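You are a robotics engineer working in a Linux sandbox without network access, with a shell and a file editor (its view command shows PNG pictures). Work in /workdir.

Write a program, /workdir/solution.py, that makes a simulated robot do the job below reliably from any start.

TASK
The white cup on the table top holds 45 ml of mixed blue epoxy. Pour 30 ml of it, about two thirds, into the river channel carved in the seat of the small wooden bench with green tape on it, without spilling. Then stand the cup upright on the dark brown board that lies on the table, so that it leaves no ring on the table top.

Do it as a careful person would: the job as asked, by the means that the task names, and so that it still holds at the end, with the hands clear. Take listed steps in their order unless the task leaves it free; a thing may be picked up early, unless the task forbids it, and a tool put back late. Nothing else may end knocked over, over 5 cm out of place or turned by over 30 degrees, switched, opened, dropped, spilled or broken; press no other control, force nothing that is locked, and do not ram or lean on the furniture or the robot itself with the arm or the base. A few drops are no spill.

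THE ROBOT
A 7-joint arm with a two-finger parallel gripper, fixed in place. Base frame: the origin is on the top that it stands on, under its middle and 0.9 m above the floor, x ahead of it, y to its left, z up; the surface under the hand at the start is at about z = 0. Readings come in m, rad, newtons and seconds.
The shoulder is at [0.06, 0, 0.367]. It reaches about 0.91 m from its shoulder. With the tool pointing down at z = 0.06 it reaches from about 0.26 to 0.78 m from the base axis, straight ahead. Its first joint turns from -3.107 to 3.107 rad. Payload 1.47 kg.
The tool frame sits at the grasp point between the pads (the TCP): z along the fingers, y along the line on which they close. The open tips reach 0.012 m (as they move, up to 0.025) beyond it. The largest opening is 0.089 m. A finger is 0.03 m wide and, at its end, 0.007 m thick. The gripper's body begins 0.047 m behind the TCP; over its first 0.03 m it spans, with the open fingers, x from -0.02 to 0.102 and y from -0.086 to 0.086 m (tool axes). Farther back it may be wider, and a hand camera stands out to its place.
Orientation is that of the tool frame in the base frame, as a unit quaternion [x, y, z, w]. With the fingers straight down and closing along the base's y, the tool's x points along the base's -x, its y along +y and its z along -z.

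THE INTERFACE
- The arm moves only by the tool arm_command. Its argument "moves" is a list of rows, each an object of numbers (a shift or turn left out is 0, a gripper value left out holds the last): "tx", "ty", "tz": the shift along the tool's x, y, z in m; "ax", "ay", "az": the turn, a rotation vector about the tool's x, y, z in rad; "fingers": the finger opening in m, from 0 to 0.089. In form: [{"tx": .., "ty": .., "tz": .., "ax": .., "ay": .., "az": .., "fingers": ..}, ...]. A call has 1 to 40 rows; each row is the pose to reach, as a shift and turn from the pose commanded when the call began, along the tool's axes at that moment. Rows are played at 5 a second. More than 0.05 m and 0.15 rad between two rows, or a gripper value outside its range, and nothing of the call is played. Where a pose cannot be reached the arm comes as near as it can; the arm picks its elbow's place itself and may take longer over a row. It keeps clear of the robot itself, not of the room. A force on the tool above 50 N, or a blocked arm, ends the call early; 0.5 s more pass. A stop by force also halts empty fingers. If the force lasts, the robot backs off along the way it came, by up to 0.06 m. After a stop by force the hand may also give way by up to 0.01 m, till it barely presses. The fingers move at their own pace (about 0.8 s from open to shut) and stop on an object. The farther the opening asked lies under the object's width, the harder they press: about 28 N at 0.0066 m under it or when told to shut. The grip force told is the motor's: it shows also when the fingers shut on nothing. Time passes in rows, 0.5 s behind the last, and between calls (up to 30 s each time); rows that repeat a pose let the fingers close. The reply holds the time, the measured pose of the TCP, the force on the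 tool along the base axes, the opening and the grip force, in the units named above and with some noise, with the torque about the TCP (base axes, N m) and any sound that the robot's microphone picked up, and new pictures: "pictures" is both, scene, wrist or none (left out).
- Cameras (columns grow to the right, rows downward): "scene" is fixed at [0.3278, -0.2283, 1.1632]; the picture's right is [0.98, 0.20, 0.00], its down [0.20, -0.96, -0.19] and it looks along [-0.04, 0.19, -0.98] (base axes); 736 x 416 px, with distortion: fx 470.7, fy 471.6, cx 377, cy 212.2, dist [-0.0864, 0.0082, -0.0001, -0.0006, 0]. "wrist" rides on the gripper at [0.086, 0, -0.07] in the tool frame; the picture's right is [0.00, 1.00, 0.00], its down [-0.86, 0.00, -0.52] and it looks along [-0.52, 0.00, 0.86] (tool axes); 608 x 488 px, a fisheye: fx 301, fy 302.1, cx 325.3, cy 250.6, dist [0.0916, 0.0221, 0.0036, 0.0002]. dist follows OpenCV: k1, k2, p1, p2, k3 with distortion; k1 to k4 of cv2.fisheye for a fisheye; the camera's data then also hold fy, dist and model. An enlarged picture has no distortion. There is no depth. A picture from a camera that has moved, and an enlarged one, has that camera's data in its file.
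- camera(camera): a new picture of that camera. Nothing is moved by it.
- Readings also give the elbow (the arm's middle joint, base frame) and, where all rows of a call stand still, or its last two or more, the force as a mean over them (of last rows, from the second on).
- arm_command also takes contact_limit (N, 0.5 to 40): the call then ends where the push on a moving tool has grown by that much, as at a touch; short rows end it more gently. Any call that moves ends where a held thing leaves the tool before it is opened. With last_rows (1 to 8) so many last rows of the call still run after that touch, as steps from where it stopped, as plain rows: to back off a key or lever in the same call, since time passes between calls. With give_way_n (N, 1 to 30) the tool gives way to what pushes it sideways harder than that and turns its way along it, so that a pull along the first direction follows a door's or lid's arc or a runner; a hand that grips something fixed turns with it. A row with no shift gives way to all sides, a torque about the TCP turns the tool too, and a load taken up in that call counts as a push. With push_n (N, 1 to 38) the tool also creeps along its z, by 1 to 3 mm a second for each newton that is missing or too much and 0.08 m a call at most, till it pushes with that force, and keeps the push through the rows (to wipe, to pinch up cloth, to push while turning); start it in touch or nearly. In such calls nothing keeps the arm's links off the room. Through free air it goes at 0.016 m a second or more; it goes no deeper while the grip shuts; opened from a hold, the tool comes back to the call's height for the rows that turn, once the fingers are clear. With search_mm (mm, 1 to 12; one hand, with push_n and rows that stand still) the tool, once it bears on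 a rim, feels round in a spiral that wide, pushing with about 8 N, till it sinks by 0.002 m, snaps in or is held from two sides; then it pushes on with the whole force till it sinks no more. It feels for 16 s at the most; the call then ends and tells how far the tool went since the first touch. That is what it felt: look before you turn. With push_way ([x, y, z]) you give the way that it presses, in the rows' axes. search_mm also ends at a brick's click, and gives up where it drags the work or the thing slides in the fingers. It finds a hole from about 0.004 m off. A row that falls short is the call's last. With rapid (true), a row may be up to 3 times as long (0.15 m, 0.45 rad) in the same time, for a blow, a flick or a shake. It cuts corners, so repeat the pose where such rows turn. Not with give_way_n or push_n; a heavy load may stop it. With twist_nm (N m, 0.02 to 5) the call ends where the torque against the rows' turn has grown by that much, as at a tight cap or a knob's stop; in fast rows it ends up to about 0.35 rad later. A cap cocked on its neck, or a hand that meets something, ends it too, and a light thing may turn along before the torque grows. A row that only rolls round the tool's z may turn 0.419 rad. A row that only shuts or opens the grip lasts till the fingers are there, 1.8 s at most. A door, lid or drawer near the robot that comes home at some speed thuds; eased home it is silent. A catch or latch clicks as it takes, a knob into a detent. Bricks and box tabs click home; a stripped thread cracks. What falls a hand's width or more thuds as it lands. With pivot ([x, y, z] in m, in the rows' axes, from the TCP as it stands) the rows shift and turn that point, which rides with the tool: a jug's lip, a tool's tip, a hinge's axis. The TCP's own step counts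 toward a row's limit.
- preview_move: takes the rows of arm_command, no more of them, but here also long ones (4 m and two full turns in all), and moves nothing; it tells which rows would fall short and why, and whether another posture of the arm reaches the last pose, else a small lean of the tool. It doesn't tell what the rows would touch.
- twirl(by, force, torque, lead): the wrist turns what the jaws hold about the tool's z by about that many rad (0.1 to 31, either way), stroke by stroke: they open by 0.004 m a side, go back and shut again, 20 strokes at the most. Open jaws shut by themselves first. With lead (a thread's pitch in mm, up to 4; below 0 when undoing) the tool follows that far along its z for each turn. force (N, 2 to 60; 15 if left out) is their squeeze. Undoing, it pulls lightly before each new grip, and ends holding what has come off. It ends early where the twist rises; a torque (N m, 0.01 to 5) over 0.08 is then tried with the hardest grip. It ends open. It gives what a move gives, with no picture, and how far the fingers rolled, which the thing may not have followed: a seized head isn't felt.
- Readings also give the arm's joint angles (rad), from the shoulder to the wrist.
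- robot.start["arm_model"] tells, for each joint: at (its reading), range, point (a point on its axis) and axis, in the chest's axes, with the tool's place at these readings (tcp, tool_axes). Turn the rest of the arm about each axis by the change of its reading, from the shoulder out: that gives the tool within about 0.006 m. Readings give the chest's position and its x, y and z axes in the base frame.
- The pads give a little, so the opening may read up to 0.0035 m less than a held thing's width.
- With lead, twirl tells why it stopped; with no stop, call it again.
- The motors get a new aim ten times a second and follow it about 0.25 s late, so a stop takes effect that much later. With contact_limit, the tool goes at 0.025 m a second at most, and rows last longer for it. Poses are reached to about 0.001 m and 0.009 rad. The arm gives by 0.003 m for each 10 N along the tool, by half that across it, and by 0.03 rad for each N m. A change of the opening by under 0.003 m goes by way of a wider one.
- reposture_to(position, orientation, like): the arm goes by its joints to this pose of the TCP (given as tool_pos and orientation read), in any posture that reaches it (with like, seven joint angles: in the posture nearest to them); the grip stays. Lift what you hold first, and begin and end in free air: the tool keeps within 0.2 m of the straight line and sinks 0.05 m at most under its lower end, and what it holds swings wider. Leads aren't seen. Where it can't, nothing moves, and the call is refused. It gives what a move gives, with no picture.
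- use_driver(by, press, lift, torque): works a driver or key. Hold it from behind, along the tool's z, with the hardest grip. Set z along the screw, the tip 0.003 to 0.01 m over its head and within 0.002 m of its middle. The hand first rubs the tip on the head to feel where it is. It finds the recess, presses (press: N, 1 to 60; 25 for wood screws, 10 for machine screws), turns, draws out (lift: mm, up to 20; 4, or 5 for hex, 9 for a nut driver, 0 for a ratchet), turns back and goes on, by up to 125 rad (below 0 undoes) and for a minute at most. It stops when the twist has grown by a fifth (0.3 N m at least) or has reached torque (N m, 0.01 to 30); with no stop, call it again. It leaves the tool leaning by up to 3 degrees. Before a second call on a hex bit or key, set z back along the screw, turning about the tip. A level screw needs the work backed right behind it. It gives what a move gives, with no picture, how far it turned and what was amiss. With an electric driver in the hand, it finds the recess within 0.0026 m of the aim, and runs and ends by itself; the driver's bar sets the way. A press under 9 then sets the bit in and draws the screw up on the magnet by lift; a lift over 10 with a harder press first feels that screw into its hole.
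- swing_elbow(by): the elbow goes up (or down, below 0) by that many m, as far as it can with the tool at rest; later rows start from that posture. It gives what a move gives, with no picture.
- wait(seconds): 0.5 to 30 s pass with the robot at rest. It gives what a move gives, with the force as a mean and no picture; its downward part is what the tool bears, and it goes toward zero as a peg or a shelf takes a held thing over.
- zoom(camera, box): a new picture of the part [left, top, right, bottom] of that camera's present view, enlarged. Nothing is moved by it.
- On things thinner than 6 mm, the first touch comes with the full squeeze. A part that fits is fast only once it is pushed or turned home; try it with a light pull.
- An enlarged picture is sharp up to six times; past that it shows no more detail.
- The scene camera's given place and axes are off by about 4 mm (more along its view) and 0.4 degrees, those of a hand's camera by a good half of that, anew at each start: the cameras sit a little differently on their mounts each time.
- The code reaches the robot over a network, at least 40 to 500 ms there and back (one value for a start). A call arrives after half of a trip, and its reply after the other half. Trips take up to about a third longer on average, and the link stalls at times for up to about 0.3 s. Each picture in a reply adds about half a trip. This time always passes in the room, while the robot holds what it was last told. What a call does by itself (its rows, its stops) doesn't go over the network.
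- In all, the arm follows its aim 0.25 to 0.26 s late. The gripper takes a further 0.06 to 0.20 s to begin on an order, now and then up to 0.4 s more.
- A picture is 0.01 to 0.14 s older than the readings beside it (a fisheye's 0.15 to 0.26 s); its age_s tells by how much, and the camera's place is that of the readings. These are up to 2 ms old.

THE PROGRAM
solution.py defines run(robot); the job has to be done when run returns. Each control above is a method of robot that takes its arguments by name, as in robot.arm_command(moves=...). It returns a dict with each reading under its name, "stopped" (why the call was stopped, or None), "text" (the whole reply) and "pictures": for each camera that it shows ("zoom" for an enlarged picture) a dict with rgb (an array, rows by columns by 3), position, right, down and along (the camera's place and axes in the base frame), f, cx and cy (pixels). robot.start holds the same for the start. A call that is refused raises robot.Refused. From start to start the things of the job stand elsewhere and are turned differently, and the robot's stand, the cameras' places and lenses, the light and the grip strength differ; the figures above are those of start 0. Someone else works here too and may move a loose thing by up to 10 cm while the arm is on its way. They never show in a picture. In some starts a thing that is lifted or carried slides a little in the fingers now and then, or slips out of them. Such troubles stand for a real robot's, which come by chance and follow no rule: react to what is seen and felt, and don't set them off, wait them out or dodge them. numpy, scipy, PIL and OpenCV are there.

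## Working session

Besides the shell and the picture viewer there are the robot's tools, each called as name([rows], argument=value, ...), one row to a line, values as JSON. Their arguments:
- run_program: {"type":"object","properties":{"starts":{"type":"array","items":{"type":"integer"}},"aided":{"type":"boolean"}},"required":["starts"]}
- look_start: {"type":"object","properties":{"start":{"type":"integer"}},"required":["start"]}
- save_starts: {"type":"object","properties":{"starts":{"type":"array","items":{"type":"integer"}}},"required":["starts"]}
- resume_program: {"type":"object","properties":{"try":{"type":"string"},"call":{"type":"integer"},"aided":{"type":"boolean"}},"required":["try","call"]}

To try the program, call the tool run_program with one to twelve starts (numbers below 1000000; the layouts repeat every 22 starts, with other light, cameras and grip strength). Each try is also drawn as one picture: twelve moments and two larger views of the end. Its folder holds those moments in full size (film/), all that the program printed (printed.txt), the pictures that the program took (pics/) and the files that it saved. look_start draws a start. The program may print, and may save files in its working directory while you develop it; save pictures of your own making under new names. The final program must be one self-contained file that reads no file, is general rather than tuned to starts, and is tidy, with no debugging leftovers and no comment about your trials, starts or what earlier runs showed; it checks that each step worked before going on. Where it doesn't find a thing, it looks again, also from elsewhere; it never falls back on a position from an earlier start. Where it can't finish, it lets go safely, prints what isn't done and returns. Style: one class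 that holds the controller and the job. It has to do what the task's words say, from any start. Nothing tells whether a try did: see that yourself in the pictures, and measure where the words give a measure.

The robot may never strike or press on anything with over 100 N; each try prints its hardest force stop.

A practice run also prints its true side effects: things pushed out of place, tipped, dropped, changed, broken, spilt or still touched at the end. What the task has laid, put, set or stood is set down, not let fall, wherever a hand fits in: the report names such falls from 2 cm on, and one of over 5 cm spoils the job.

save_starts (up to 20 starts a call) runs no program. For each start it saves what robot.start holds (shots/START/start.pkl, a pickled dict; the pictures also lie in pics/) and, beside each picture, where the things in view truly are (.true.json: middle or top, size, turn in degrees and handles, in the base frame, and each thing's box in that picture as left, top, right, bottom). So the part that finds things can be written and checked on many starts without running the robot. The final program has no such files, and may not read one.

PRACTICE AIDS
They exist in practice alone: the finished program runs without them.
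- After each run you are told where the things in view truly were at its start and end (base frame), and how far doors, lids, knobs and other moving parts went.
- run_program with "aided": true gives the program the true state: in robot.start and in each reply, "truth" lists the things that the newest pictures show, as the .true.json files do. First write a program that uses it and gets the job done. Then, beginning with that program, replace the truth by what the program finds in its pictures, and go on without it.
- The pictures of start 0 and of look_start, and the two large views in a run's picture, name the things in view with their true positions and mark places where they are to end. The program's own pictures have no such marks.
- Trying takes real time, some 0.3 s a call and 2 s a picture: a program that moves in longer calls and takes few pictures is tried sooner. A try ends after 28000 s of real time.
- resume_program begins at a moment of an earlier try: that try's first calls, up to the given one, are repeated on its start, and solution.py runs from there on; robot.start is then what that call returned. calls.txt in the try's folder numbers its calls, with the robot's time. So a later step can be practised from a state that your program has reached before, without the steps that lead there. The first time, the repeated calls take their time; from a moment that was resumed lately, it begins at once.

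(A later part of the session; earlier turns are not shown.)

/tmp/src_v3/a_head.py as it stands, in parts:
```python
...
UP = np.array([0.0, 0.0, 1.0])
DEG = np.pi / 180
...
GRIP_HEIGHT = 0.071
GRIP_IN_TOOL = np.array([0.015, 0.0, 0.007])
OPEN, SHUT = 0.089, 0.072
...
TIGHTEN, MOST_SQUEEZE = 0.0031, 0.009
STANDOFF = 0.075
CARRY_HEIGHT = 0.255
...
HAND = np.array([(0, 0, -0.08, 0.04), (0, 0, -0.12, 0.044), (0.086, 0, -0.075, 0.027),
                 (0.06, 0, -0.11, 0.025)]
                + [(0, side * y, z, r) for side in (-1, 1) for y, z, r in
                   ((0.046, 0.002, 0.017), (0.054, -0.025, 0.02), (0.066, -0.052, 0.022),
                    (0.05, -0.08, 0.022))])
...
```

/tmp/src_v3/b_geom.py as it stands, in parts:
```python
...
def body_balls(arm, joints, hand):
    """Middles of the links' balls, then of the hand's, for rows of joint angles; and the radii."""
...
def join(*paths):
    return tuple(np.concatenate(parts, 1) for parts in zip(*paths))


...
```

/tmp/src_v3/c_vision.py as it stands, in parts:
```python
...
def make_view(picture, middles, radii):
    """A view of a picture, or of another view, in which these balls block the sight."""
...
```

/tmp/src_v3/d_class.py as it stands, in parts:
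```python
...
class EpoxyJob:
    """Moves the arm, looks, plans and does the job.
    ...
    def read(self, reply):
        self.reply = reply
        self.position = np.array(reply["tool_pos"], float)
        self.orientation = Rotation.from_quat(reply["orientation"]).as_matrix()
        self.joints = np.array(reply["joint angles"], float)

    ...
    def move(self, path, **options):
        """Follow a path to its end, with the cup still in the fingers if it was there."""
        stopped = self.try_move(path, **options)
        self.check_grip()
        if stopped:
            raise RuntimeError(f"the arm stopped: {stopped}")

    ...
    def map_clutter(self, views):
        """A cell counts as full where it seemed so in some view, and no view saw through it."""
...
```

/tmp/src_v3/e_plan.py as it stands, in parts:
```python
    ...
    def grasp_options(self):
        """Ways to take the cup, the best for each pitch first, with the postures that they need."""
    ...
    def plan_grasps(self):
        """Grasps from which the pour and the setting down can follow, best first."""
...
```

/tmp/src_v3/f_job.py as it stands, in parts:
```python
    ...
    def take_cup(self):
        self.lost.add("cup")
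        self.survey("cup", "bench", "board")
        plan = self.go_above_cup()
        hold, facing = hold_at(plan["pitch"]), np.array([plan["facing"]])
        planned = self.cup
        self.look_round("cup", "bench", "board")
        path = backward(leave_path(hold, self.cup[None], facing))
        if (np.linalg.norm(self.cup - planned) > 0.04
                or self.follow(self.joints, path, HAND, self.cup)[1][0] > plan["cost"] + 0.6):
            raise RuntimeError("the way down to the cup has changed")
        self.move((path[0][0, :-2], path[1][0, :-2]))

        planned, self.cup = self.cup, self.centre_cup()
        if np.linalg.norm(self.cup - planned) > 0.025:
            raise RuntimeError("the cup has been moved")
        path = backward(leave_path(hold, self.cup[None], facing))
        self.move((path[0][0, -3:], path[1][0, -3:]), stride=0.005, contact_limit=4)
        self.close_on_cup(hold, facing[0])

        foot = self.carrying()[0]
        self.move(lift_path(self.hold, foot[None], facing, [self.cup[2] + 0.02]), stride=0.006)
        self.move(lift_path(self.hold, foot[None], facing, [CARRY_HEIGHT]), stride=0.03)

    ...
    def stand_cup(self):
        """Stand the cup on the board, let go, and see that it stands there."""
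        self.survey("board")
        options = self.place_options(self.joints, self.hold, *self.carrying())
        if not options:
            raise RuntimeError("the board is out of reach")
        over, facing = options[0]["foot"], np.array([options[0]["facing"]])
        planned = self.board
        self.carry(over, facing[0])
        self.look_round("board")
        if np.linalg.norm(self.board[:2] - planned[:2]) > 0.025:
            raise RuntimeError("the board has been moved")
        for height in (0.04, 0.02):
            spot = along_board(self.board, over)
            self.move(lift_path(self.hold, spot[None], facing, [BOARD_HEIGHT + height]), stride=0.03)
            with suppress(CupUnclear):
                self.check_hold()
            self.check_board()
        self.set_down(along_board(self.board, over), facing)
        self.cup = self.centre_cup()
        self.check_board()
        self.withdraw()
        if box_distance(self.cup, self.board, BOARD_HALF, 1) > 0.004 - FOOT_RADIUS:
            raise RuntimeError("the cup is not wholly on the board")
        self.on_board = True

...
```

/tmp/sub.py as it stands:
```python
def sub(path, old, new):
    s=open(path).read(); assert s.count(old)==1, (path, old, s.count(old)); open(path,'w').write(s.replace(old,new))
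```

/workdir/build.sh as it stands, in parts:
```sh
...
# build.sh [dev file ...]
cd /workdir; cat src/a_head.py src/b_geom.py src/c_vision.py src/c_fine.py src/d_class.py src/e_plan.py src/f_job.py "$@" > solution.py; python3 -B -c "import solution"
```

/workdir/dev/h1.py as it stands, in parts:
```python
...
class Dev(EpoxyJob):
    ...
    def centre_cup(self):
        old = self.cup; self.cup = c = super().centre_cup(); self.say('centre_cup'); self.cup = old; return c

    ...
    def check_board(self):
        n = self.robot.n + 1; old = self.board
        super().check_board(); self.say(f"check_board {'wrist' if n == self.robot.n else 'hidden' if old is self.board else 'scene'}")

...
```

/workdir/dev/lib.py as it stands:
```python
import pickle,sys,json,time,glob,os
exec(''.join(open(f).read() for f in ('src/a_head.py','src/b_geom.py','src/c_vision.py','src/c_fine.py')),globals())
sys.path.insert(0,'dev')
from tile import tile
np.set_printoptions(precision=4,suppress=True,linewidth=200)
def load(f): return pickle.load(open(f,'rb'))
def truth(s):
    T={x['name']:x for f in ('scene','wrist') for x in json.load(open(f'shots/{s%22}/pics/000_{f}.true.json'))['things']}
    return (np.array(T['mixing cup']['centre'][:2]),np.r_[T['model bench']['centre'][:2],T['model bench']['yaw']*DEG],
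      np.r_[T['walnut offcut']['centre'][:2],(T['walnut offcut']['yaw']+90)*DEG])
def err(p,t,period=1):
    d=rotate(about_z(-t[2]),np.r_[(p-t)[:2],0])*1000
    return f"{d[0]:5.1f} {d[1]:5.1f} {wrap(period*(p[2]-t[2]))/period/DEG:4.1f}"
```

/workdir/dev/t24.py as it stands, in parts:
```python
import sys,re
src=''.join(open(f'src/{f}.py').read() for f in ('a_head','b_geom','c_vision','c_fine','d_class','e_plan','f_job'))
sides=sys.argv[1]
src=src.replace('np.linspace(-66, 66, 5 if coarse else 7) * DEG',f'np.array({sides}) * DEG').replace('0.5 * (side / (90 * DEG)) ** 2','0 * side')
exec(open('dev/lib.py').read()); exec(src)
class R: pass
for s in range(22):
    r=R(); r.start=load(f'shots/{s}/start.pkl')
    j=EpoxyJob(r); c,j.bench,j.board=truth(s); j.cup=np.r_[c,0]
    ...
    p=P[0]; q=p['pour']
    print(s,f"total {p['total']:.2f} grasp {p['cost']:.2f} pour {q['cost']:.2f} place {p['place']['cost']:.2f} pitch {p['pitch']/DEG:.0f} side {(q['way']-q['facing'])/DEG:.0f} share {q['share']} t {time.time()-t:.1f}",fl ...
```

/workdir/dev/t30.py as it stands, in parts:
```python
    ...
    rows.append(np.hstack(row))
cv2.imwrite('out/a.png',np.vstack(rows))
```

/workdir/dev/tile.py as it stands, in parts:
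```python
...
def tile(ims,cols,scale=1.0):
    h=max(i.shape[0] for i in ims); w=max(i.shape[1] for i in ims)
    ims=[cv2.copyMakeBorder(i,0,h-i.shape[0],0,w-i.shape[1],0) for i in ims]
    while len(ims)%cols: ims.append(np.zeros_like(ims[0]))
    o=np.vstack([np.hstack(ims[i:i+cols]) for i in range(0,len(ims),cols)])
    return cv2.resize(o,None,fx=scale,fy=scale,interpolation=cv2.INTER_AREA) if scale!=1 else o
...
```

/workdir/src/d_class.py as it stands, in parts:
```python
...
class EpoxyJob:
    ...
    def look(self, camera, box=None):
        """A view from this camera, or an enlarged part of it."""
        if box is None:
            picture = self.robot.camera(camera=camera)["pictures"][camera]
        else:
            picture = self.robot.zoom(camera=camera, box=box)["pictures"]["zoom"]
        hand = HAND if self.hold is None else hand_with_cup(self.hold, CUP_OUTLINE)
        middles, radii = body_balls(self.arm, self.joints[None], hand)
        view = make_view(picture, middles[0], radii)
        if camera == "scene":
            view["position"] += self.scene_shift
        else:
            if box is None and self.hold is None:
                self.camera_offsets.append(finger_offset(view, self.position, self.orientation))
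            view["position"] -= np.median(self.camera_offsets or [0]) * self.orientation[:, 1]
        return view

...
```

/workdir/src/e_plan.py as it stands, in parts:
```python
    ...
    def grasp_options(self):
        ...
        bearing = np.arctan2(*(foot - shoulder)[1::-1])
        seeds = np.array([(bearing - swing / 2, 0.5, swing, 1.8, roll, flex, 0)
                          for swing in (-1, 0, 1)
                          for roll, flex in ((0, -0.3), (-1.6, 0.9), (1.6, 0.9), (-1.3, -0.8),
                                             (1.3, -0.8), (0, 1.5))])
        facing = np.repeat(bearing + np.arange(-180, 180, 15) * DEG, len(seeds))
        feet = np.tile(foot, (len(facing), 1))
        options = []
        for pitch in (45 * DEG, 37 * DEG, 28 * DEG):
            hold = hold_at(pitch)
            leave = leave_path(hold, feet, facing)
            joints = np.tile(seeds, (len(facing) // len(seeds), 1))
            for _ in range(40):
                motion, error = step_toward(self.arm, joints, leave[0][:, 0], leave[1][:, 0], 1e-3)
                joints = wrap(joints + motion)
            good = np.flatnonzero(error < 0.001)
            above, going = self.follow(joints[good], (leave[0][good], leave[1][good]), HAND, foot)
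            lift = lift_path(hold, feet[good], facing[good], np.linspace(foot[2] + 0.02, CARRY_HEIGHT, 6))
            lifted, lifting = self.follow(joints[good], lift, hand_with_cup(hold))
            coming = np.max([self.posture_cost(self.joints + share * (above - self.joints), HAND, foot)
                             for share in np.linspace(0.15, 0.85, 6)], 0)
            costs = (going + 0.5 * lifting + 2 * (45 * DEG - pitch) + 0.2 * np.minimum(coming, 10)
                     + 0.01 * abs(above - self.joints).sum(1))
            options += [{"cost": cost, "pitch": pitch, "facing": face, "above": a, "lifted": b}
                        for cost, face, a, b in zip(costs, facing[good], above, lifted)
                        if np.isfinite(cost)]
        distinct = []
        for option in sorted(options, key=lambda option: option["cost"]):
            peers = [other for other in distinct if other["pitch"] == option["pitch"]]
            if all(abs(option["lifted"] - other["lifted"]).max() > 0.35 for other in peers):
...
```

```bash
cd /workdir; cat > dev/t31.py <<'E'
import sys,re
src=''.join(open(f'src/{f}.py').read() for f in ('a_head','b_geom','c_vision','c_fine','d_class','e_plan','f_job'))
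pit=sys.argv[1]
src=src.replace('for pitch in (45 * DEG, 37 * DEG, 28 * DEG):',f'for pitch in np.array({pit}) * DEG:').replace('2 * (45 * DEG - pitch)','0')
exec(open('dev/lib.py').read()); exec(src)
if len(sys.argv)>2: exec(sys.argv[2])
class R: pass
for s in range(22):
    r=R(); r.start=load(f'shots/{s}/start.pkl')
    j=EpoxyJob(r); c,j.bench,j.board=truth(s); j.cup=np.r_[c,0]
    m,rad=body_balls(j.arm,j.joints[None],HAND)
    j.map_clutter([make_view(r.start['pictures'][k],m[0],rad) for k in ('scene','wrist')])
    t=time.time(); P=j.plan_grasps()
    if not P: print(s,'NONE', len(j.grasp_options()), np.round(c,2)); continue
    p=P[0]; q=p['pour']
    print(s,f"total {p['total']:.2f} grasp {p['cost']:.2f} pour {q['cost']:.2f} place {p['place']['cost']:.2f} pitch {p['pitch']/DEG:.0f} side {(q['way']-q['facing'])/DEG:.0f} share {q['share']} t {time.time()-t:.1f}",np.round(c,2),flush=True)
E
export OMP_NUM_THREADS=1 OPENBLAS_NUM_THREADS=1; (python3 dev/t31.py "[8]" "STANDOFF=0.05" > /tmp/p8.txt &  python3 dev/t31.py "[16]" "STANDOFF=0.05" > /tmp/p16.txt; wait); (python3 dev/t31.py "[45]" > /tmp/p45.txt &  python3 dev/t31.py "[24]" "STANDOFF=0.05" > /tmp/p24.txt; wait); for p in 8 16 24 45; do echo $p; cat /tmp/p$p.txt; done
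```

```text
8
0 NONE 0 [0.64 0.12]
1 NONE 0 [0.36 0.04]
2 NONE 0 [ 0.54 -0.3 ]
3 NONE 0 [0.28 0.1 ]
4 NONE 0 [0.67 0.01]
5 NONE 0 [ 0.6  -0.33]
6 NONE 0 [0.48 0.03]
7 NONE 0 [0.3  0.26]
8 NONE 0 [ 0.62 -0.22]
9 NONE 0 [ 0.57 -0.17]
10 NONE 0 [0.59 0.03]
11 NONE 0 [ 0.74 -0.36]
12 NONE 0 [ 0.3  -0.47]
13 NONE 0 [0.27 0.13]
14 NONE 0 [0.46 0.03]
15 NONE 0 [ 0.47 -0.23]
16 NONE 0 [0.24 0.29]
17 NONE 0 [0.37 0.29]
18 NONE 0 [ 0.65 -0.35]
19 NONE 0 [0.49 0.01]
20 NONE 0 [ 0.87 -0.2 ]
21 NONE 0 [ 0.6  -0.09]
16
0 total 7.84 grasp 3.88 pour 0.90 place 3.05 pitch 16 side 80 share 0.52 t 4.2 [0.64 0.12]
1 total 3.42 grasp 1.46 pour 0.98 place 0.97 pitch 16 side 80 share 0.35 t 3.2 [0.36 0.04]
2 total 3.32 grasp 1.46 pour 0.92 place 0.95 pitch 16 side 80 share 0.52 t 2.8 [ 0.54 -0.3 ]
3 total 3.13 grasp 1.41 pour 1.01 place 0.71 pitch 16 side 80 share 0.52 t 3.5 [0.28 0.1 ]
4 total 3.39 grasp 1.43 pour 0.95 place 1.01 pitch 16 side 80 share 0.35 t 2.4 [0.67 0.01]
5 total 3.05 grasp 1.45 pour 0.86 place 0.74 pitch 16 side 80 share 0.52 t 2.7 [ 0.6  -0.33]
6 total 3.51 grasp 1.43 pour 1.00 place 1.08 pitch 16 side -80 share 0.35 t 2.3 [0.48 0.03]
7 total 3.70 grasp 1.82 pour 0.84 place 1.04 pitch 16 side 80 share 0.52 t 4.1 [0.3  0.26]
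8 total 3.13 grasp 1.45 pour 0.85 place 0.83 pitch 16 side -80 share 0.52 t 3.7 [ 0.62 -0.22]
9 total 4.85 grasp 3.24 pour 0.78 place 0.84 pitch 16 side -80 share 0.2 t 3.7 [ 0.57 -0.17]
10 total 3.11 grasp 1.45 pour 0.86 place 0.79 pitch 16 side 80 share 0.52 t 4.1 [0.59 0.03]
11 total 3.43 grasp 1.46 pour 0.98 place 1.00 pitch 16 side -80 share 0.52 t 3.8 [ 0.74 -0.36]
12 total 3.43 grasp 1.79 pour 0.85 place 0.79 pitch 16 side -80 share 0.2 t 3.7 [ 0.3  -0.47]
13 total 3.04 grasp 1.47 pour 0.84 place 0.74 pitch 16 side -80 share 0.52 t 4.5 [0.27 0.13]
14 total 4.15 grasp 1.43 pour 0.91 place 1.81 pitch 16 side 80 share 0.52 t 4.0 [0.46 0.03]
15 total 3.87 grasp 2.11 pour 0.87 place 0.90 pitch 16 side 80 share 0.52 t 3.1 [ 0.47 -0.23]
16 total 4.57 grasp 2.44 pour 0.95 place 1.17 pitch 16 side 80 share 0.35 t 3.7 [0.24 0.29]
17 total 4.47 grasp 2.62 pour 0.81 place 1.04 pitch 16 side 80 share 0.52 t 4.4 [0.37 0.29]
18 total 4.18 grasp 1.45 pour 1.08 place 1.66 pitch 16 side -80 share 0.52 t 3.5 [ 0.65 -0.35]
19 total 3.14 grasp 1.46 pour 0.90 place 0.78 pitch 16 side 80 share 0.52 t 4.4 [0.49 0.01]
20 total 3.38 grasp 1.52 pour 1.09 place 0.78 pitch 16 side -80 share 0.35 t 3.4 [ 0.87 -0.2 ]
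21 total 3.16 grasp 1.44 pour 0.91 place 0.82 pitch 16 side 80 share 0.52 t 4.0 [ 0.6  -0.09]
24
0 total 2.88 grasp 1.61 pour 0.83 place 0.44 pitch 24 side 80 share 0.52 t 6.6 [0.64 0.12]
1 total 1.88 grasp 0.42 pour 1.04 place 0.42 pitch 24 side 80 share 0.52 t 3.4 [0.36 0.04]
2 total 1.46 grasp 0.40 pour 0.81 place 0.25 pitch 24 side 80 share 0.52 t 3.2 [ 0.54 -0.3 ]
3 total 1.60 grasp 0.42 pour 0.96 place 0.22 pitch 24 side 80 share 0.35 t 3.8 [0.28 0.1 ]
4 total 2.13 grasp 0.39 pour 0.99 place 0.75 pitch 24 side 80 share 0.35 t 2.6 [0.67 0.01]
5 total 1.58 grasp 0.41 pour 0.93 place 0.25 pitch 24 side -80 share 0.52 t 2.5 [ 0.6  -0.33]
6 total 1.88 grasp 0.38 pour 0.96 place 0.54 pitch 24 side -80 share 0.52 t 3.2 [0.48 0.03]
7 total 2.22 grasp 0.50 pour 0.83 place 0.89 pitch 24 side 80 share 0.52 t 3.0 [0.3  0.26]
8 total 1.70 grasp 0.40 pour 0.94 place 0.35 pitch 24 side -80 share 0.52 t 2.5 [ 0.62 -0.22]
9 total 2.21 grasp 1.12 pour 0.85 place 0.24 pitch 24 side -80 share 0.52 t 2.7 [ 0.57 -0.17]
10 total 1.54 grasp 0.40 pour 0.84 place 0.29 pitch 24 side 80 share 0.52 t 3.1 [0.59 0.03]
11 total 1.86 grasp 0.43 pour 0.94 place 0.50 pitch 24 side -80 share 0.52 t 2.8 [ 0.74 -0.36]
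12 total 1.74 grasp 0.59 pour 0.90 place 0.25 pitch 24 side -80 share 0.52 t 3.1 [ 0.3  -0.47]
13 total 1.52 grasp 0.39 pour 0.88 place 0.25 pitch 24 side 80 share 0.52 t 2.8 [0.27 0.13]
14 total 1.79 grasp 0.38 pour 0.87 place 0.53 pitch 24 side 80 share 0.52 t 3.5 [0.46 0.03]
15 total 1.72 grasp 0.45 pour 0.86 place 0.41 pitch 24 side 80 share 0.52 t 3.4 [ 0.47 -0.23]
16 total 2.49 grasp 0.53 pour 0.95 place 1.00 pitch 24 side 80 share 0.52 t 2.9 [0.24 0.29]
17 total 2.65 grasp 1.45 pour 0.83 place 0.37 pitch 24 side 80 share 0.52 t 5.4 [0.37 0.29]
18 total 2.61 grasp 0.41 pour 1.03 place 1.17 pitch 24 side -80 share 0.7 t 4.1 [ 0.65 -0.35]
19 total 1.61 grasp 0.41 pour 0.96 place 0.24 pitch 24 side 80 share 0.52 t 3.1 [0.49 0.01]
20 total 1.71 grasp 0.48 pour 0.99 place 0.24 pitch 24 side 80 share 0.35 t 2.1 [ 0.87 -0.2 ]
21 total 1.60 grasp 0.39 pour 0.89 place 0.33 pitch 24 side 80 share 0.52 t 2.6 [ 0.6  -0.09]
45
0 total 3.20 grasp 2.07 pour 0.84 place 0.29 pitch 45 side 80 share 0.52 t 7.6 [0.64 0.12]
1 total 1.35 grasp 0.26 pour 0.83 place 0.26 pitch 45 side 80 share 0.52 t 4.2 [0.36 0.04]
2 total 1.14 grasp 0.22 pour 0.82 place 0.10 pitch 45 side 80 share 0.52 t 2.9 [ 0.54 -0.3 ]
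3 total 1.32 grasp 0.20 pour 1.03 place 0.08 pitch 45 side 80 share 0.52 t 3.5 [0.28 0.1 ]
4 total 1.83 grasp 0.21 pour 1.08 place 0.55 pitch 45 side -80 share 0.35 t 2.7 [0.67 0.01]
5 total 1.20 grasp 0.24 pour 0.85 place 0.11 pitch 45 side 80 share 0.52 t 4.4 [ 0.6  -0.33]
6 total 1.66 grasp 0.22 pour 1.03 place 0.41 pitch 45 side -80 share 0.7 t 4.3 [0.48 0.03]
7 total 1.22 grasp 0.25 pour 0.81 place 0.15 pitch 45 side 80 share 0.52 t 3.2 [0.3  0.26]
8 total 1.45 grasp 0.23 pour 0.97 place 0.25 pitch 45 side -80 share 0.7 t 2.8 [ 0.62 -0.22]
9 total 1.46 grasp 0.47 pour 0.89 place 0.10 pitch 45 side 80 share 0.52 t 3.4 [ 0.57 -0.17]
10 total 1.86 grasp 0.23 pour 1.00 place 0.62 pitch 45 side 80 share 0.7 t 3.8 [0.59 0.03]
11 total 1.53 grasp 0.27 pour 0.89 place 0.38 pitch 45 side 80 share 0.52 t 3.5 [ 0.74 -0.36]
12 total 1.27 grasp 0.25 pour 0.87 place 0.15 pitch 45 side -80 share 0.52 t 3.2 [ 0.3  -0.47]
13 total 1.25 grasp 0.26 pour 0.85 place 0.14 pitch 45 side -80 share 0.52 t 3.2 [0.27 0.13]
14 total 1.44 grasp 0.21 pour 0.91 place 0.32 pitch 45 side -80 share 0.52 t 4.4 [0.46 0.03]
15 total 1.26 grasp 0.24 pour 0.89 place 0.13 pitch 45 side 80 share 0.52 t 3.2 [ 0.47 -0.23]
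16 total 1.45 grasp 0.23 pour 0.92 place 0.29 pitch 45 side 80 share 0.52 t 3.3 [0.24 0.29]
17 total 1.57 grasp 0.32 pour 0.95 place 0.30 pitch 45 side -80 share 0.52 t 3.2 [0.37 0.29]
18 total 2.22 grasp 0.23 pour 0.99 place 0.99 pitch 45 side 80 share 0.52 t 3.8 [ 0.65 -0.35]
19 total 1.30 grasp 0.22 pour 0.83 place 0.25 pitch 45 side -80 share 0.52 t 3.7 [0.49 0.01]
20 total 1.56 grasp 0.34 pour 1.04 place 0.18 pitch 45 side -80 share 0.35 t 2.5 [ 0.87 -0.2 ]
21 total 1.50 grasp 0.24 pour 1.04 place 0.22 pitch 45 side 80 share 0.35 t 2.6 [ 0.6  -0.09]
```

```bash
cd /workdir; python3 - <<'E'
exec(open('/tmp/sub.py').read())
sub('src/a_head.py','GRIP_IN_TOOL = np.array([0.015, 0.0, 0.007])','GRIP_IN_TOOL = np.array([0.015, 0.0, 0.005])\nPITCHES = np.array([16]) * DEG')
sub('src/a_head.py','STANDOFF = 0.075','STANDOFF = 0.05')
sub('src/e_plan.py','for pitch in (45 * DEG, 37 * DEG, 28 * DEG):','for pitch in PITCHES:')
sub('src/e_plan.py','2 * (45 * DEG - pitch)','8 * (pitch - PITCHES[0])')
sub('src/f_job.py','self.move((path[0][0, :-2], path[1][0, :-2]))','self.move((path[0][0, :-4], path[1][0, :-4]))')
sub('src/f_job.py','''        self.move((path[0][0, -3:], path[1][0, -3:]), stride=0.005, contact_limit=4)''','''        self.move((path[0][0, -4:], path[1][0, -4:]), stride=0.005, contact_limit=4)''')
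sub('src/f_job.py','''        self.cup = self.centre_cup()
        self.check_board()''','''        self.move((self.position + 0.1 * UP, self.orientation))
        self.cup = self.centre_cup()
        self.check_board()''')
E
./build.sh dev/h1.py dev/x7.py
```

```text
(no output)
```

run_program(starts=[12,14,5], aided=true)

```text
start 12: the program ran to its end; ended at 3400 s after 338 calls; force stops 0; side effects: none; picture: runs/023_start12/film.png
truly, at the start (base frame, m): mixing cup middle [0.3, -0.468, 0.047], turned -172.0 degrees; model bench middle [0.55, -0.642, 0.1], turned -136.0 degrees; walnut offcut middle [0.19, -0.624, 0.01], turned 23.0 degrees; rasp disc middle [0.124, -0.205, 0.101], turned to 0.0 degrees (shut 0.0, open 360.0)
truly, at the end (base frame, m): mixing cup middle [0.175, -0.607, 0.066], turned -174.0 degrees; model bench middle [0.55, -0.642, 0.1], turned -136.0 degrees; walnut offcut middle [0.189, -0.624, 0.01], turned 23.0 degrees; long tape strip middle [0.469, -0.643, 0.178], turned -136.0 degrees
truly, parts that move: rasp disc turns from 0 (shut) to 360 (open) degrees: 0 at the start, 0 to 0 on the way, 0 at the end; cam clamp lever turns from 0 (shut) to 90 (open) degrees: 0 at the start, 0 to 0 on the way, 0 at the end
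   !! not still 37
Trouble: the channel does not show under the cup.
   at ['attempt:1409', 'finish:1440', 'pour:1337', 'pour_once:1317', 'take_aim:1565', 'take_aim:1304']
   !! not still 65
   !! slide 70 147.4 0.074 0.073 4.1
   !! not still 71
Trouble: the cup does not show clearly between the fingers.
   at ['attempt:1409', 'finish:1440', 'pour:1338', 'measure_content:1558', 'measure_content:1283', 'check_hold:990', 'gauge_cup:1539', 'gauge_cup:986']
Trouble: the cup does not show clearly between the fingers.
   at ['attempt:1409', 'finish:1440', 'pour:1330', 'go_over_bench:1561', 'go_over_bench:1264', 'check_hold:990', 'gauge_cup:1539', 'gauge_cup:986']
WEIGH 0.568 N (zero 0.002) = 46.0 ml; gauge 44.4 full 47.26692784475816
Trouble: the channel does not show under the cup.
   at ['attempt:1409', 'finish:1440', 'pour:1337', 'pour_once:1317', 'take_aim:1565', 'take_aim:1304']
   !! slide 198 1769.5 0.0744 0.0735 5.4
WEIGH 0.574 N (zero 0.011) = 46.6 ml; gauge 44.1 full 47.26692784475816
Trouble: the cup does not show clearly between the fingers.
   at ['attempt:1409', 'finish:1440', 'pour:1331', 'measure_content:1558', 'measure_content:1283', 'check_hold:990', 'gauge_cup:1539', 'gauge_cup:986']
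   !! tighten 254 (0.0736, 4.8) sq 4.6 0.0689 0.0713 5.7
Trouble: the channel does not show under the cup.
   at ['attempt:1409', 'finish:1440', 'pour:1337', 'pour_once:1317', 'take_aim:1565', 'take_aim:1304']
Trouble: the cup does not show clearly between the fingers.
   at ['attempt:1409', 'finish:1440', 'pour:1331', 'measure_content:1558', 'measure_content:1283', 'check_hold:990', 'gauge_cup:1539', 'gauge_cup:986']
   !! slide 287 2391.5 0.0713 0.0706 5.2
WEIGH 0.564 N (zero 0.012) = 45.6 ml; gauge 44.0 full 47.26692784475816
Not done: 30 ml were to be poured; about 1 ml have left the cup.
The cup stands on the board.

start 14: the program ran to its end; ended at 1640 s after 151 calls; force stops 0; side effects: none; picture: runs/023_start14/film.png
truly, at the start (base frame, m): mixing cup middle [0.465, 0.027, 0.047], turned 48.0 degrees; model bench middle [0.336, -0.379, 0.1], turned 72.0 degrees; walnut offcut middle [0.292, 0.319, 0.01], turned 73.0 degrees; long tape strip middle [0.423, -0.339, 0.178], turned 72.0 degrees; short tape strip middle [0.363, -0.509, 0.183], turned 72.0 degrees
truly, at the end (base frame, m): mixing cup middle [0.339, 0.307, 0.066], turned 77.0 degrees; model bench middle [0.336, -0.379, 0.1], turned 72.0 degrees; walnut offcut middle [0.292, 0.319, 0.01], turned 72.0 degrees
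truly, parts that move: cam clamp lever turns from 0 (shut) to 90 (open) degrees: 0 at the start, 0 to 0 on the way, 0 at the end; rasp disc turns from 0 (shut) to 360 (open) degrees: 0 at the start, 0 to 0 on the way, 0 at the end; grinder switch slides from 0 (shut) to 12 (open) mm: 0 at the start, 0 to 0 on the way, 0 at the end; tape tail turns from -8 (shut) to 120 (open) degrees: 0 at the start, 0 to 0 on the way, 0 at the end
   !! not still 36
Trouble: the cup does not show clearly between the fingers.
   at ['attempt:1409', 'finish:1440', 'pour:1338', 'measure_content:1558', 'measure_content:1283', 'check_hold:990', 'gauge_cup:1539', 'gauge_cup:986']
Trouble: the cup does not show clearly between the fingers.
   at ['attempt:1409', 'finish:1440', 'pour:1330', 'go_over_bench:1561', 'go_over_bench:1264', 'check_hold:990', 'gauge_cup:1539', 'gauge_cup:986']
Trouble: the cup found no footing.
   at ['attempt:1409', 'stand_cup:1364', 'set_down:1591', 'set_down:1572', 'set_down:1385']
Trouble: the cup does not show clearly between the fingers.
   at ['attempt:1409', 'finish:1440', 'pour:1330', 'go_over_bench:1561', 'go_over_bench:1264', 'check_hold:990', 'gauge_cup:1539', 'gauge_cup:986']
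Trouble: the cup does not show clearly between the fingers.
   at ['attempt:1409', 'finish:1440', 'pour:1330', 'go_over_bench:1561', 'go_over_bench:1264', 'check_hold:990', 'gauge_cup:1539', 'gauge_cup:986']
WEIGH 0.350 N (zero -0.000) = 26.5 ml; gauge 19.8 full 47.686964229738855
Not done: 30 ml were to be poured; about 25 ml have left the cup.
The cup stands on the board.

start 5: the program ran to its end; ended at 1185 s after 113 calls; force stops 0; side effects: none; picture: runs/023_start5/film.png
truly, at the start (base frame, m): mixing cup middle [0.596, -0.327, 0.047], turned -164.0 degrees; model bench middle [0.696, 0.106, 0.1], turned 91.0 degrees; walnut offcut middle [0.804, -0.279, 0.01], turned 19.0 degrees; rasp disc middle [0.233, -0.057, 0.101], turned to 0.0 degrees (shut 0.0, open 360.0)
truly, at the end (base frame, m): mixing cup middle [0.808, -0.278, 0.066], turned -178.0 degrees; model bench middle [0.696, 0.106, 0.1], turned 91.0 degrees; walnut offcut middle [0.804, -0.279, 0.01], turned 19.0 degrees; short tape strip middle [0.762, -0.007, 0.183], turned 91.0 degrees
truly, parts that move: rasp disc turns from 0 (shut) to 360 (open) degrees: 0 at the start, 0 to 0 on the way, 0 at the end; cam clamp lever turns from 0 (shut) to 90 (open) degrees: 0 at the start, 0 to 0 on the way, 0 at the end
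   !! not still 36
WEIGH 0.222 N (zero -0.003) = 15.1 ml; gauge 14.6 full 47.20211153405622
Poured about 30 ml into the channel.
The cup stands on the board.
```

```bash
cd /workdir; for s in 5 14 12; do echo == $s; grep -v look_round runs/023_start$s/say.txt | sed -E 's/ bench .*//' | cut -c1-170 | head -48; done
```

```text
== 5
[  3   17.3] above total 3.10 cost 1.50 pitch 16 facing 28 dq [ 0.   -0.   -0.   -0.    0.01  0.   -0.  ] | gap 0.0891 f 0.1 | cup [ 0.9 -3.4  0. ]
[  8   28.5] centre_cup | gap 0.0891 f 0.1 | cup [-2.3 -1.3  0. ]
[ 11   38.1] gauge 48.54 full 0.00 hold [-5.9  0.5 57.5] up [ 0.96  -0.002 -0.281] sq -10.2 | gap 0.0891 f 0.1 | held [-5.8 -3.5  0. ] tilt 0.0/0
[ 13   43.9] grip 0.0720 | gap 0.0745 f 6.0 | cup [-6.8 -3.5  0. ]
[ 15   43.9] gauge 45.94 full 0.00 hold [-10.7   0.5  59.1] up [ 0.962  0.001 -0.272] sq 4.5 | gap 0.0745 f 6.0 | held [-5.2 -3.6  0. ] tilt 0.0/0
[ 19   51.1] gauge 46.22 full 0.00 hold [-10.7   0.8  59.2] up [ 0.963  0.001 -0.271] sq 4.5 | gap 0.0745 f 6.5 | held [-5.1 -3.9  0.1] tilt 0.2/0
[ 24   64.0] over cost 0.83 share 0.52 side 80 dq [-0.01 -0.02 -0.01  0.   -0.01  0.01  0.02] | gap 0.0745 f 6.4 | held [-5.8 -2.9 -0.1] tilt 0.2/0
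[ 27   72.5] gauge 47.20 full 0.00 hold [-10.2   0.7  58.2] up [ 0.964 -0.002 -0.268] sq 4.3 | gap 0.0745 f 6.3 | held [-6.5 -3.   0.6] tilt 0.4/0
[ 27   72.5] VOLUME 45.0 | gap 0.0745 f 6.3 | held [-6.5 -3.   0.6] tilt 0.4/0
[ 29   77.8] still True [0.5 0.5] | gap 0.0745 f 6.0 | held [-6.4 -2.6  1.5] tilt 45.1/45
[ 29   77.8] aim | gap 0.0745 f 6.0 | held [-6.4 -2.6  1.5] tilt 45.1/45
[ 32   82.8] still True [ 2.  -0.2] | gap 0.0745 f 6.2 | held [-6.8 -1.9  1.9] tilt 63.6/63
[ 34   96.0] tilt 76.6 | gap 0.0745 f 6.3 | held [-6.7 -1.2  2.1] tilt 77.1/77
[ 36   98.8] still False [3.3 0.1] | gap 0.0745 f 6.7 | held [-6.7 -1.2  2.1] tilt 77.1/77
[ 42  112.2] gauge 20.74 full 47.20 hold [-9.8  0.5 58.2] up [ 0.964 -0.001 -0.267] sq 4.3 | gap 0.0745 f 6.3 | held [-6.8 -3.5  0.4] tilt 0.2/0
[ 42  112.2] VOLUME 19.8 | gap 0.0745 f 6.3 | held [-6.8 -3.5  0.4] tilt 0.2/0
[ 44  117.7] still True [ 2.5 -0.3] | gap 0.0745 f 6.3 | held [-7.4 -1.9  1.3] tilt 44.8/45
[ 44  117.7] aim | gap 0.0745 f 6.3 | held [-7.4 -1.9  1.3] tilt 44.8/45
[ 47  123.7] still True [ 2.5 -0.2] | gap 0.0745 f 6.5 | held [-7.6 -1.4  2.1] tilt 72.7/73
[ 48  129.0] tilt 76.6 | gap 0.0745 f 6.2 | held [-7.3 -1.9  1.7] tilt 76.7/77
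[ 50  131.8] still True [ 2.5 -0.3] | gap 0.0745 f 6.5 | held [-7.3 -1.9  1.6] tilt 76.6/77
[ 51  135.6] tilt 78.6 | gap 0.0745 f 6.1 | held [-7.7 -1.9  2. ] tilt 78.7/79
[ 58  156.8] gauge 15.31 full 47.20 hold [-10.1   0.4  57.9] up [ 0.964 -0.001 -0.267] sq 4.2 | gap 0.0745 f 6.1 | held [-6.6 -3.2  0.7] tilt 0.4/1
[ 58  156.8] VOLUME 14.6 | gap 0.0745 f 6.1 | held [-6.6 -3.2  0.7] tilt 0.4/1
[ 66  175.1] gauge 15.14 full 47.20 hold [-9.8  0.9 57.9] up [ 0.964 -0.001 -0.267] sq 4.2 | gap 0.0745 f 5.9 | held [-7.  -3.   0.1] tilt 0.1/0
[ 68  175.1] check_board scene | gap 0.0745 f 5.9 | held [-7.  -3.   0.1] tilt 0.1/0
[ 71  180.1] gauge 15.00 full 47.20 hold [-10.1   0.7  58.3] up [ 0.964 -0.    -0.268] sq 4.3 | gap 0.0745 f 5.7 | held [-7.2 -2.2  0.8] tilt 0.1/0
[ 72  180.1] check_board wrist | gap 0.0745 f 5.7 | held [-7.2 -2.2  0.8] tilt 0.1/0
[ 88  675.7] set_down [ 0.8007 -0.2805  0.019 ] | gap 0.0745 f 5.7 | held [-7.3 -2.4 -0.1] tilt 0.1/0
[ 91  682.9] grip 0.0890 | gap 0.089 f 0.1 | cup [-6.9 -2.4  0. ]
[ 92  685.5] down | gap 0.089 f 0.0 | cup [-6.9 -2.4  0. ]
[111 1180.8] centre_cup | gap 0.089 f 0.0 | cup [-3.1 -0.8  0. ]
[112 1180.8] check_board wrist | gap 0.089 f 0.0 | cup [-3.1 -0.8  0. ]
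[113 1185.3] end | gap 0.089 f 0.2 | cup [-3.1 -0.8  0. ]
== 14
[  3   13.1] above total 4.25 cost 1.47 pitch 16 facing -99 dq [-0.01 -0.    0.01 -0.   -0.01  0.   -0.  ] | gap 0.0888 f 0.2 | cup [ 2.6 18.6  0. ]
[  8   23.0] centre_cup | gap 0.0888 f 0.1 | cup [-0.3  2.3  0. ]
[ 11   31.5] gauge 48.09 full 0.00 hold [-7.   0.4 58.3] up [ 0.961 -0.002 -0.277] sq -9.7 | gap 0.0888 f 0.0 | held [0.5 4.7 0. ] tilt 0.0/0
[ 13   36.2] grip 0.0720 | gap 0.0739 f 7.7 | cup [0.5 5.7 0. ]
[ 15   36.2] gauge 47.20 full 0.00 hold [-9.8  0.4 58.7] up [ 0.962 -0.002 -0.274] sq 5.1 | gap 0.0739 f 7.7 | held [0.3 5.2 0. ] tilt 0.0/0
[ 19   41.8] gauge 48.22 full 0.00 hold [-9.8  0.2 57.8] up [ 0.96   0.018 -0.279] sq 5.3 | gap 0.0734 f 6.4 | held [ 0.5  5.2 -1. ] tilt 1.1/1
[ 24   53.7] over cost 0.88 share 0.52 side 80 dq [-0. -0.  0.  0. -0. -0.  0.] | gap 0.0734 f 6.7 | held [ 4.6  1.2 -0.5] tilt 0.2/0
[ 27   61.2] gauge 47.69 full 0.00 hold [-8.9  0.9 57.5] up [ 0.96   0.016 -0.278] sq 5.2 | gap 0.0734 f 6.3 | held [ 5.2  2.4 -0.2] tilt 0.1/0
[ 27   61.2] VOLUME 45.0 | gap 0.0734 f 6.3 | held [ 5.2  2.4 -0.2] tilt 0.1/0
[ 29   65.5] still True [2.  1.7] | gap 0.0734 f 6.1 | held [4.7 2.2 1. ] tilt 44.9/43
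[ 29   65.5] aim | gap 0.0734 f 6.1 | held [4.7 2.2 1. ] tilt 44.9/43
[ 32   69.9] still True [1.5 0.1] | gap 0.0734 f 6.2 | held [4.9 2.8 2.1] tilt 64.2/63
[ 34   81.5] tilt 76.6 | gap 0.0734 f 6.3 | held [4.7 2.2 1.7] tilt 76.3/75
[ 36   84.0] still False [2.9 1.1] | gap 0.0734 f 6.0 | held [4.7 2.2 1.7] tilt 76.3/75
[ 44  100.2] recovered | gap 0.0741 f 8.4 | held [8.7 8.6 6.1] tilt 0.3/12
[ 48  104.1] recovered | gap 0.0741 f 8.2 | held [8.7 8.4 6.1] tilt 0.2/11
[ 58  120.0] check_board scene | gap 0.0741 f 7.6 | held [-5.7 10.4  5.7] tilt 0.3/11
[ 63  123.0] check_board scene | gap 0.0741 f 8.3 | held [-6.7  9.8  5.6] tilt 0.3/12
[ 79  613.2] set_down [0.3334 0.3061 0.019 ] | gap 0.0741 f 7.2 | held [-5.8 10.6  6.1] tilt 0.4/11
[ 86  624.9] recovered | gap 0.0737 f 7.8 | held [-5.4 10.6  5.9] tilt 0.1/11
[ 90  628.9] recovered | gap 0.0737 f 6.6 | held [-5.5 10.6  5.9] tilt 0.1/11
[ 94  632.8] recovered | gap 0.0737 f 6.5 | held [-5.3 10.6  5.8] tilt 0.1/11
[104  643.8] check_board scene | gap 0.0737 f 3.9 | held [-4.3 10.6  4.1] tilt 0.2/10
[109  646.8] check_board scene | gap 0.0737 f 4.3 | held [-4.3 10.3  4.1] tilt 0.3/9
[125 1137.3] set_down [0.3319 0.3065 0.019 ] | gap 0.0737 f 4.6 | held [-3.5 10.2  4. ] tilt 0.3/9
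[129 1144.0] grip 0.0890 | gap 0.0887 f 0.1 | cup [-6.7  4.8 -1. ]
[130 1146.3] down | gap 0.0887 f 0.1 | cup [-6.7  0.8  0. ]
[149 1637.1] centre_cup | gap 0.0887 f 0.1 | cup [-0.4  0.9 -0. ]
[150 1637.1] check_board wrist | gap 0.0887 f 0.1 | cup [-0.4  0.9 -0. ]
[151 1640.2] end | gap 0.0887 f 0.1 | cup [-0.4  0.9 -0. ]
== 12
[  3   12.7] above total 3.45 cost 1.78 pitch 16 facing -168 dq [-0.   -0.01  0.02 -0.   -0.02  0.    0.01] | gap 0.0888 f 0.0 | cup [-0.4 -0.9  0. ]
[  8   23.4] centre_cup | gap 0.0888 f 0.0 | cup [1.1 0.6 0. ]
[ 11   32.7] gauge 48.19 full 0.00 hold [-5.5 -0.3 58. ] up [ 0.96   0.001 -0.282] sq -9.7 | gap 0.0888 f 0.1 | held [4.5 1.  0. ] tilt 0.0/0
[ 13   38.2] grip 0.0720 | gap 0.0744 f 6.1 | cup [5.5 1.  0. ]
[ 15   38.2] gauge 46.68 full 0.00 hold [-10.1   0.3  58.6] up [ 0.962  0.004 -0.272] sq 4.5 | gap 0.0744 f 6.1 | held [4.4 1.3 0. ] tilt 0.0/0
[ 19   45.0] gauge 46.44 full 0.00 hold [-10.6   0.4  59.1] up [ 0.962  0.002 -0.275] sq 4.6 | gap 0.0744 f 6.1 | held [ 4.3  0.6 -1.2] tilt 0.4/0
[ 24   59.0] over cost 0.86 share 0.2 side -80 dq [-0.   -0.04  0.04  0.01 -0.02  0.02 -0.04] | gap 0.0744 f 6.2 | held [-3.8  2.8 -0.1] tilt 0.3/1
[ 27   67.1] gauge 48.63 full 0.00 hold [-11.8  -1.   58.5] up [ 0.974  0.003 -0.228] sq 4.4 | gap 0.0744 f 5.7 | held [-2.5  3.6  0.1] tilt 3.0/1
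[ 31   73.1] gauge 47.73 full 0.00 hold [-10.   -1.1  58.6] up [ 0.965  0.    -0.261] sq 4.5 | gap 0.0744 f 6.3 | held [-3.3  3.7 -0.4] tilt 2.1/3
[ 35   78.7] gauge 47.27 full 0.00 hold [-10.1  -1.1  58.1] up [ 0.965  0.001 -0.264] sq 4.4 | gap 0.0744 f 6.0 | held [-3.2  3.7  0.1] tilt 0.3/1
[ 35   78.7] VOLUME 45.0 | gap 0.0744 f 6.0 | held [-3.2  3.7  0.1] tilt 0.3/1
[ 37   83.7] still False [-3.9 -0.7] | gap 0.0744 f 6.1 | held [-3.   2.9  2. ] tilt 45.2/45
[ 41   90.8] gauge 48.65 full 47.27 hold [-11.3  -0.9  58. ] up [ 0.974  0.003 -0.226] sq 4.3 | gap 0.0744 f 6.5 | held [-2.6  3.1  0.1] tilt 2.3/1
[ 45   96.5] gauge 48.17 full 47.27 hold [-9.7 -1.2 57.7] up [ 0.967 -0.    -0.256] sq 4.3 | gap 0.0744 f 6.4 | held [-3.1  4.4  0.4] tilt 1.9/3
[ 49  102.4] gauge 47.21 full 47.27 hold [-10.1  -1.1  58.5] up [ 0.965 -0.    -0.262] sq 4.5 | gap 0.0744 f 6.2 | held [-2.7  4.3 -0.2] tilt 0.3/1
[ 49  102.4] VOLUME 44.9 | gap 0.0744 f 6.2 | held [-2.7  4.3 -0.2] tilt 0.3/1
[ 51  107.3] still True [-0.6 -0.6] | gap 0.0744 f 6.3 | held [-3.1  3.9  1.8] tilt 45.1/45
[ 53  114.5] recovered | gap 0.0744 f 5.7 | held [-2.8  4.2 -0.3] tilt 0.3/1
[ 55  114.5] gauge 47.11 full 47.27 hold [-10.1  -1.   58.5] up [ 0.965  0.    -0.262] sq 4.5 | gap 0.0744 f 5.7 | held [-2.9  4.1 -0.2] tilt 0.2/1
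[ 60  123.7] over cost 0.72 share 0.2 side -80 dq [-0.   -0.01  0.01  0.   -0.    0.   -0.01] | gap 0.0744 f 5.5 | held [-3.5  3.9 -0.4] tilt 0.1/0
[ 63  130.3] gauge 47.93 full 47.27 hold [-10.   -1.2  57.9] up [ 0.966  0.    -0.26 ] sq 4.3 | gap 0.0744 f 6.0 | held [-3.5  4.   0.2] tilt 0.2/0
[ 63  130.3] VOLUME 45.6 | gap 0.0744 f 6.0 | held [-3.5  4.   0.2] tilt 0.2/0
[ 65  135.1] still False [5.1 1. ] | gap 0.074 f 5.5 | held [-5.   3.9  0.4] tilt 45.2/45
[ 69  142.3] gauge 46.65 full 47.27 hold [-11.3  -1.   58. ] up [ 0.968 -0.004 -0.251] sq 4.7 | gap 0.074 f 5.5 | held [-3.   4.3 -0.2] tilt 0.2/0
[ 69  142.3] VOLUME 44.4 | gap 0.074 f 5.5 | held [-3.   4.3 -0.2] tilt 0.2/0
[ 71  147.4] still False [3.9 0.1] | gap 0.073 f 4.1 | held [-1.4  7.1 -1.1] tilt 44.6/43
[ 77  158.9] recovered | gap 0.073 f 4.2 | held [-2.9  4.6 -4.7] tilt 0.1/3
[ 81  163.7] recovered | gap 0.073 f 4.2 | held [-2.9  4.6 -4.7] tilt 0.1/3
[ 91  179.0] check_board scene | gap 0.073 f 2.9 | held [ 4.8  1.3 -5.4] tilt 0.1/4
[ 95  182.4] check_board wrist | gap 0.073 f 3.9 | held [ 5.   1.3 -5.7] tilt 0.4/4
[111  675.7] set_down [ 0.1899 -0.6232  0.019 ] | gap 0.073 f 3.6 | held [ 5.4  1.3 -5.3] tilt 0.3/4
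[114  683.2] grip 0.0890 | gap 0.0888 f 0.1 | cup [ 2.5 -1.2  0. ]
[115  685.7] down | gap 0.0888 f 0.1 | cup [ 2.5 -1.2  0. ]
[134 1179.4] centre_cup | gap 0.0888 f 0.1 | cup [1.4 0.9 0. ]
[135 1179.4] check_board wrist | gap 0.0888 f 0.1 | cup [1.4 0.9 0. ]
[139 1195.9] above total 2.06 cost 0.45 pitch 16 facing -139 dq [ 0.    0.    0.    0.   -0.01 -0.    0.01] | gap 0.0888 f 0.0 | cup [-2.4 -4.7 -0. ]
[144 1205.2] centre_cup | gap 0.0888 f 0.1 | cup [ 1.   0.9 -0. ]
[147 1214.1] gauge 48.36 full 47.27 hold [-5.3 -0.2 56.4] up [ 0.961  0.005 -0.277] sq -10.2 | gap 0.0888 f 0.1 | held [ 4.2  3.2 -0. ] tilt 0.0/0
[149 1219.6] grip 0.0720 | gap 0.0748 f 7.6 | cup [ 4.2  4.2 -0. ]
[151 1219.6] gauge 46.09 full 47.27 hold [-10.3  -0.2  59.4] up [ 0.963 -0.001 -0.271] sq 4.3 | gap 0.0748 f 7.6 | held [ 3.9  3.2 -0. ] tilt 0.0/0
[155 1226.3] gauge 45.22 full 47.27 hold [-9.4 -0.2 55.8] up [ 0.966 -0.002 -0.258] sq 3.7 | gap 0.0744 f 6.2 | held [4.2 3.4 3.1] tilt 0.9/0
[160 1238.0] over cost 0.80 share 0.2 side -80 dq [ 0.01  0.02 -0.03 -0.    0.01 -0.01  0.02] | gap 0.0744 f 6.4 | held [-4.1  4.   3.4] tilt 0.3/1
[163 1244.7] gauge 46.37 full 47.27 hold [-10.6  -1.2  59.2] up [ 0.964 -0.002 -0.267] sq 4.7 | gap 0.0744 f 6.5 | held [-2.5  4.  -0.1] tilt 0.6/1
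[163 1244.7] VOLUME 44.1 | gap 0.0744 f 6.5 | held [-2.5  4.  -0.1] tilt 0.6/1
[165 1249.3] still True [ 0.7 -0.5] | gap 0.0744 f 5.9 | held [-2.8  3.9  0.9] tilt 44.8/45
[167 1256.1] recovered | gap 0.0744 f 6.4 | held [-3.   4.4 -0. ] tilt 0.5/1
[175 1271.1] gauge 45.95 full 47.27 hold [-10.3  -0.   59.1] up [ 0.962 -0.001 -0.272] sq 4.7 | gap 0.0744 f 7.3 | held [ 4.4  2.9 -0.6] tilt 0.3/0
[177 1271.1] check_board scene | gap 0.0744 f 7.3 | held [ 4.4  2.9 -0.6] tilt 0.3/0
```

```bash
cd /workdir; cat > dev/t32.py <<'E'
import sys,pickle,cv2,numpy as np
sys.path.insert(0,'dev'); from tile import tile
ims=[]
for a in sys.argv[2:]:
    r,n=a.split(':')
    im=pickle.load(open(f'runs/{r}/v{int(n):03d}.pkl','rb'))['view']['rgb'][:,:,::-1].copy()
    s=min(608/im.shape[1],488/im.shape[0]); im=cv2.resize(im,None,fx=s,fy=s,interpolation=cv2.INTER_AREA)
    cv2.putText(im,a,(5,20),0,0.6,(0,255,255),2); ims.append(im)
cv2.imwrite('out/a.png',tile(ims,int(sys.argv[1])))
E
ls runs/023_start12/*.pkl | sed 's/.*v//;s/.pkl//' | tr '\n' ' '; python3 dev/t32.py 3 023_start12:14 023_start12:15 023_start12:37 023_start5:14 023_start5:36 023_start14:36
```

```text
001 002 004 005 007 008 010 011 014 015 018 019 020 021 023 024 026 027 030 031 034 035 037 040 041 044 045 048 049 051 054 055 056 057 059 060 062 063 065 068 069 071 074 075 078 079 082 083 085 086 088 089 090 091 093 094 095 133 134 135 137 138 140 141 143 144 146 147 150 151 154 155 156 157 159 160 162 163 165 168 169 171 172 174 175 176 177 179 180 181 219 220 221 223 224 226 227 229 230 232 233 236 237 240 241 242 243 245 246 248 249 252 253 255 256 257 258 260 261 263 264 266 269 270 271 272 274 275 277 278 281 282 285 286 288 289 291 292 293 295 296 297 335 336 337 
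```

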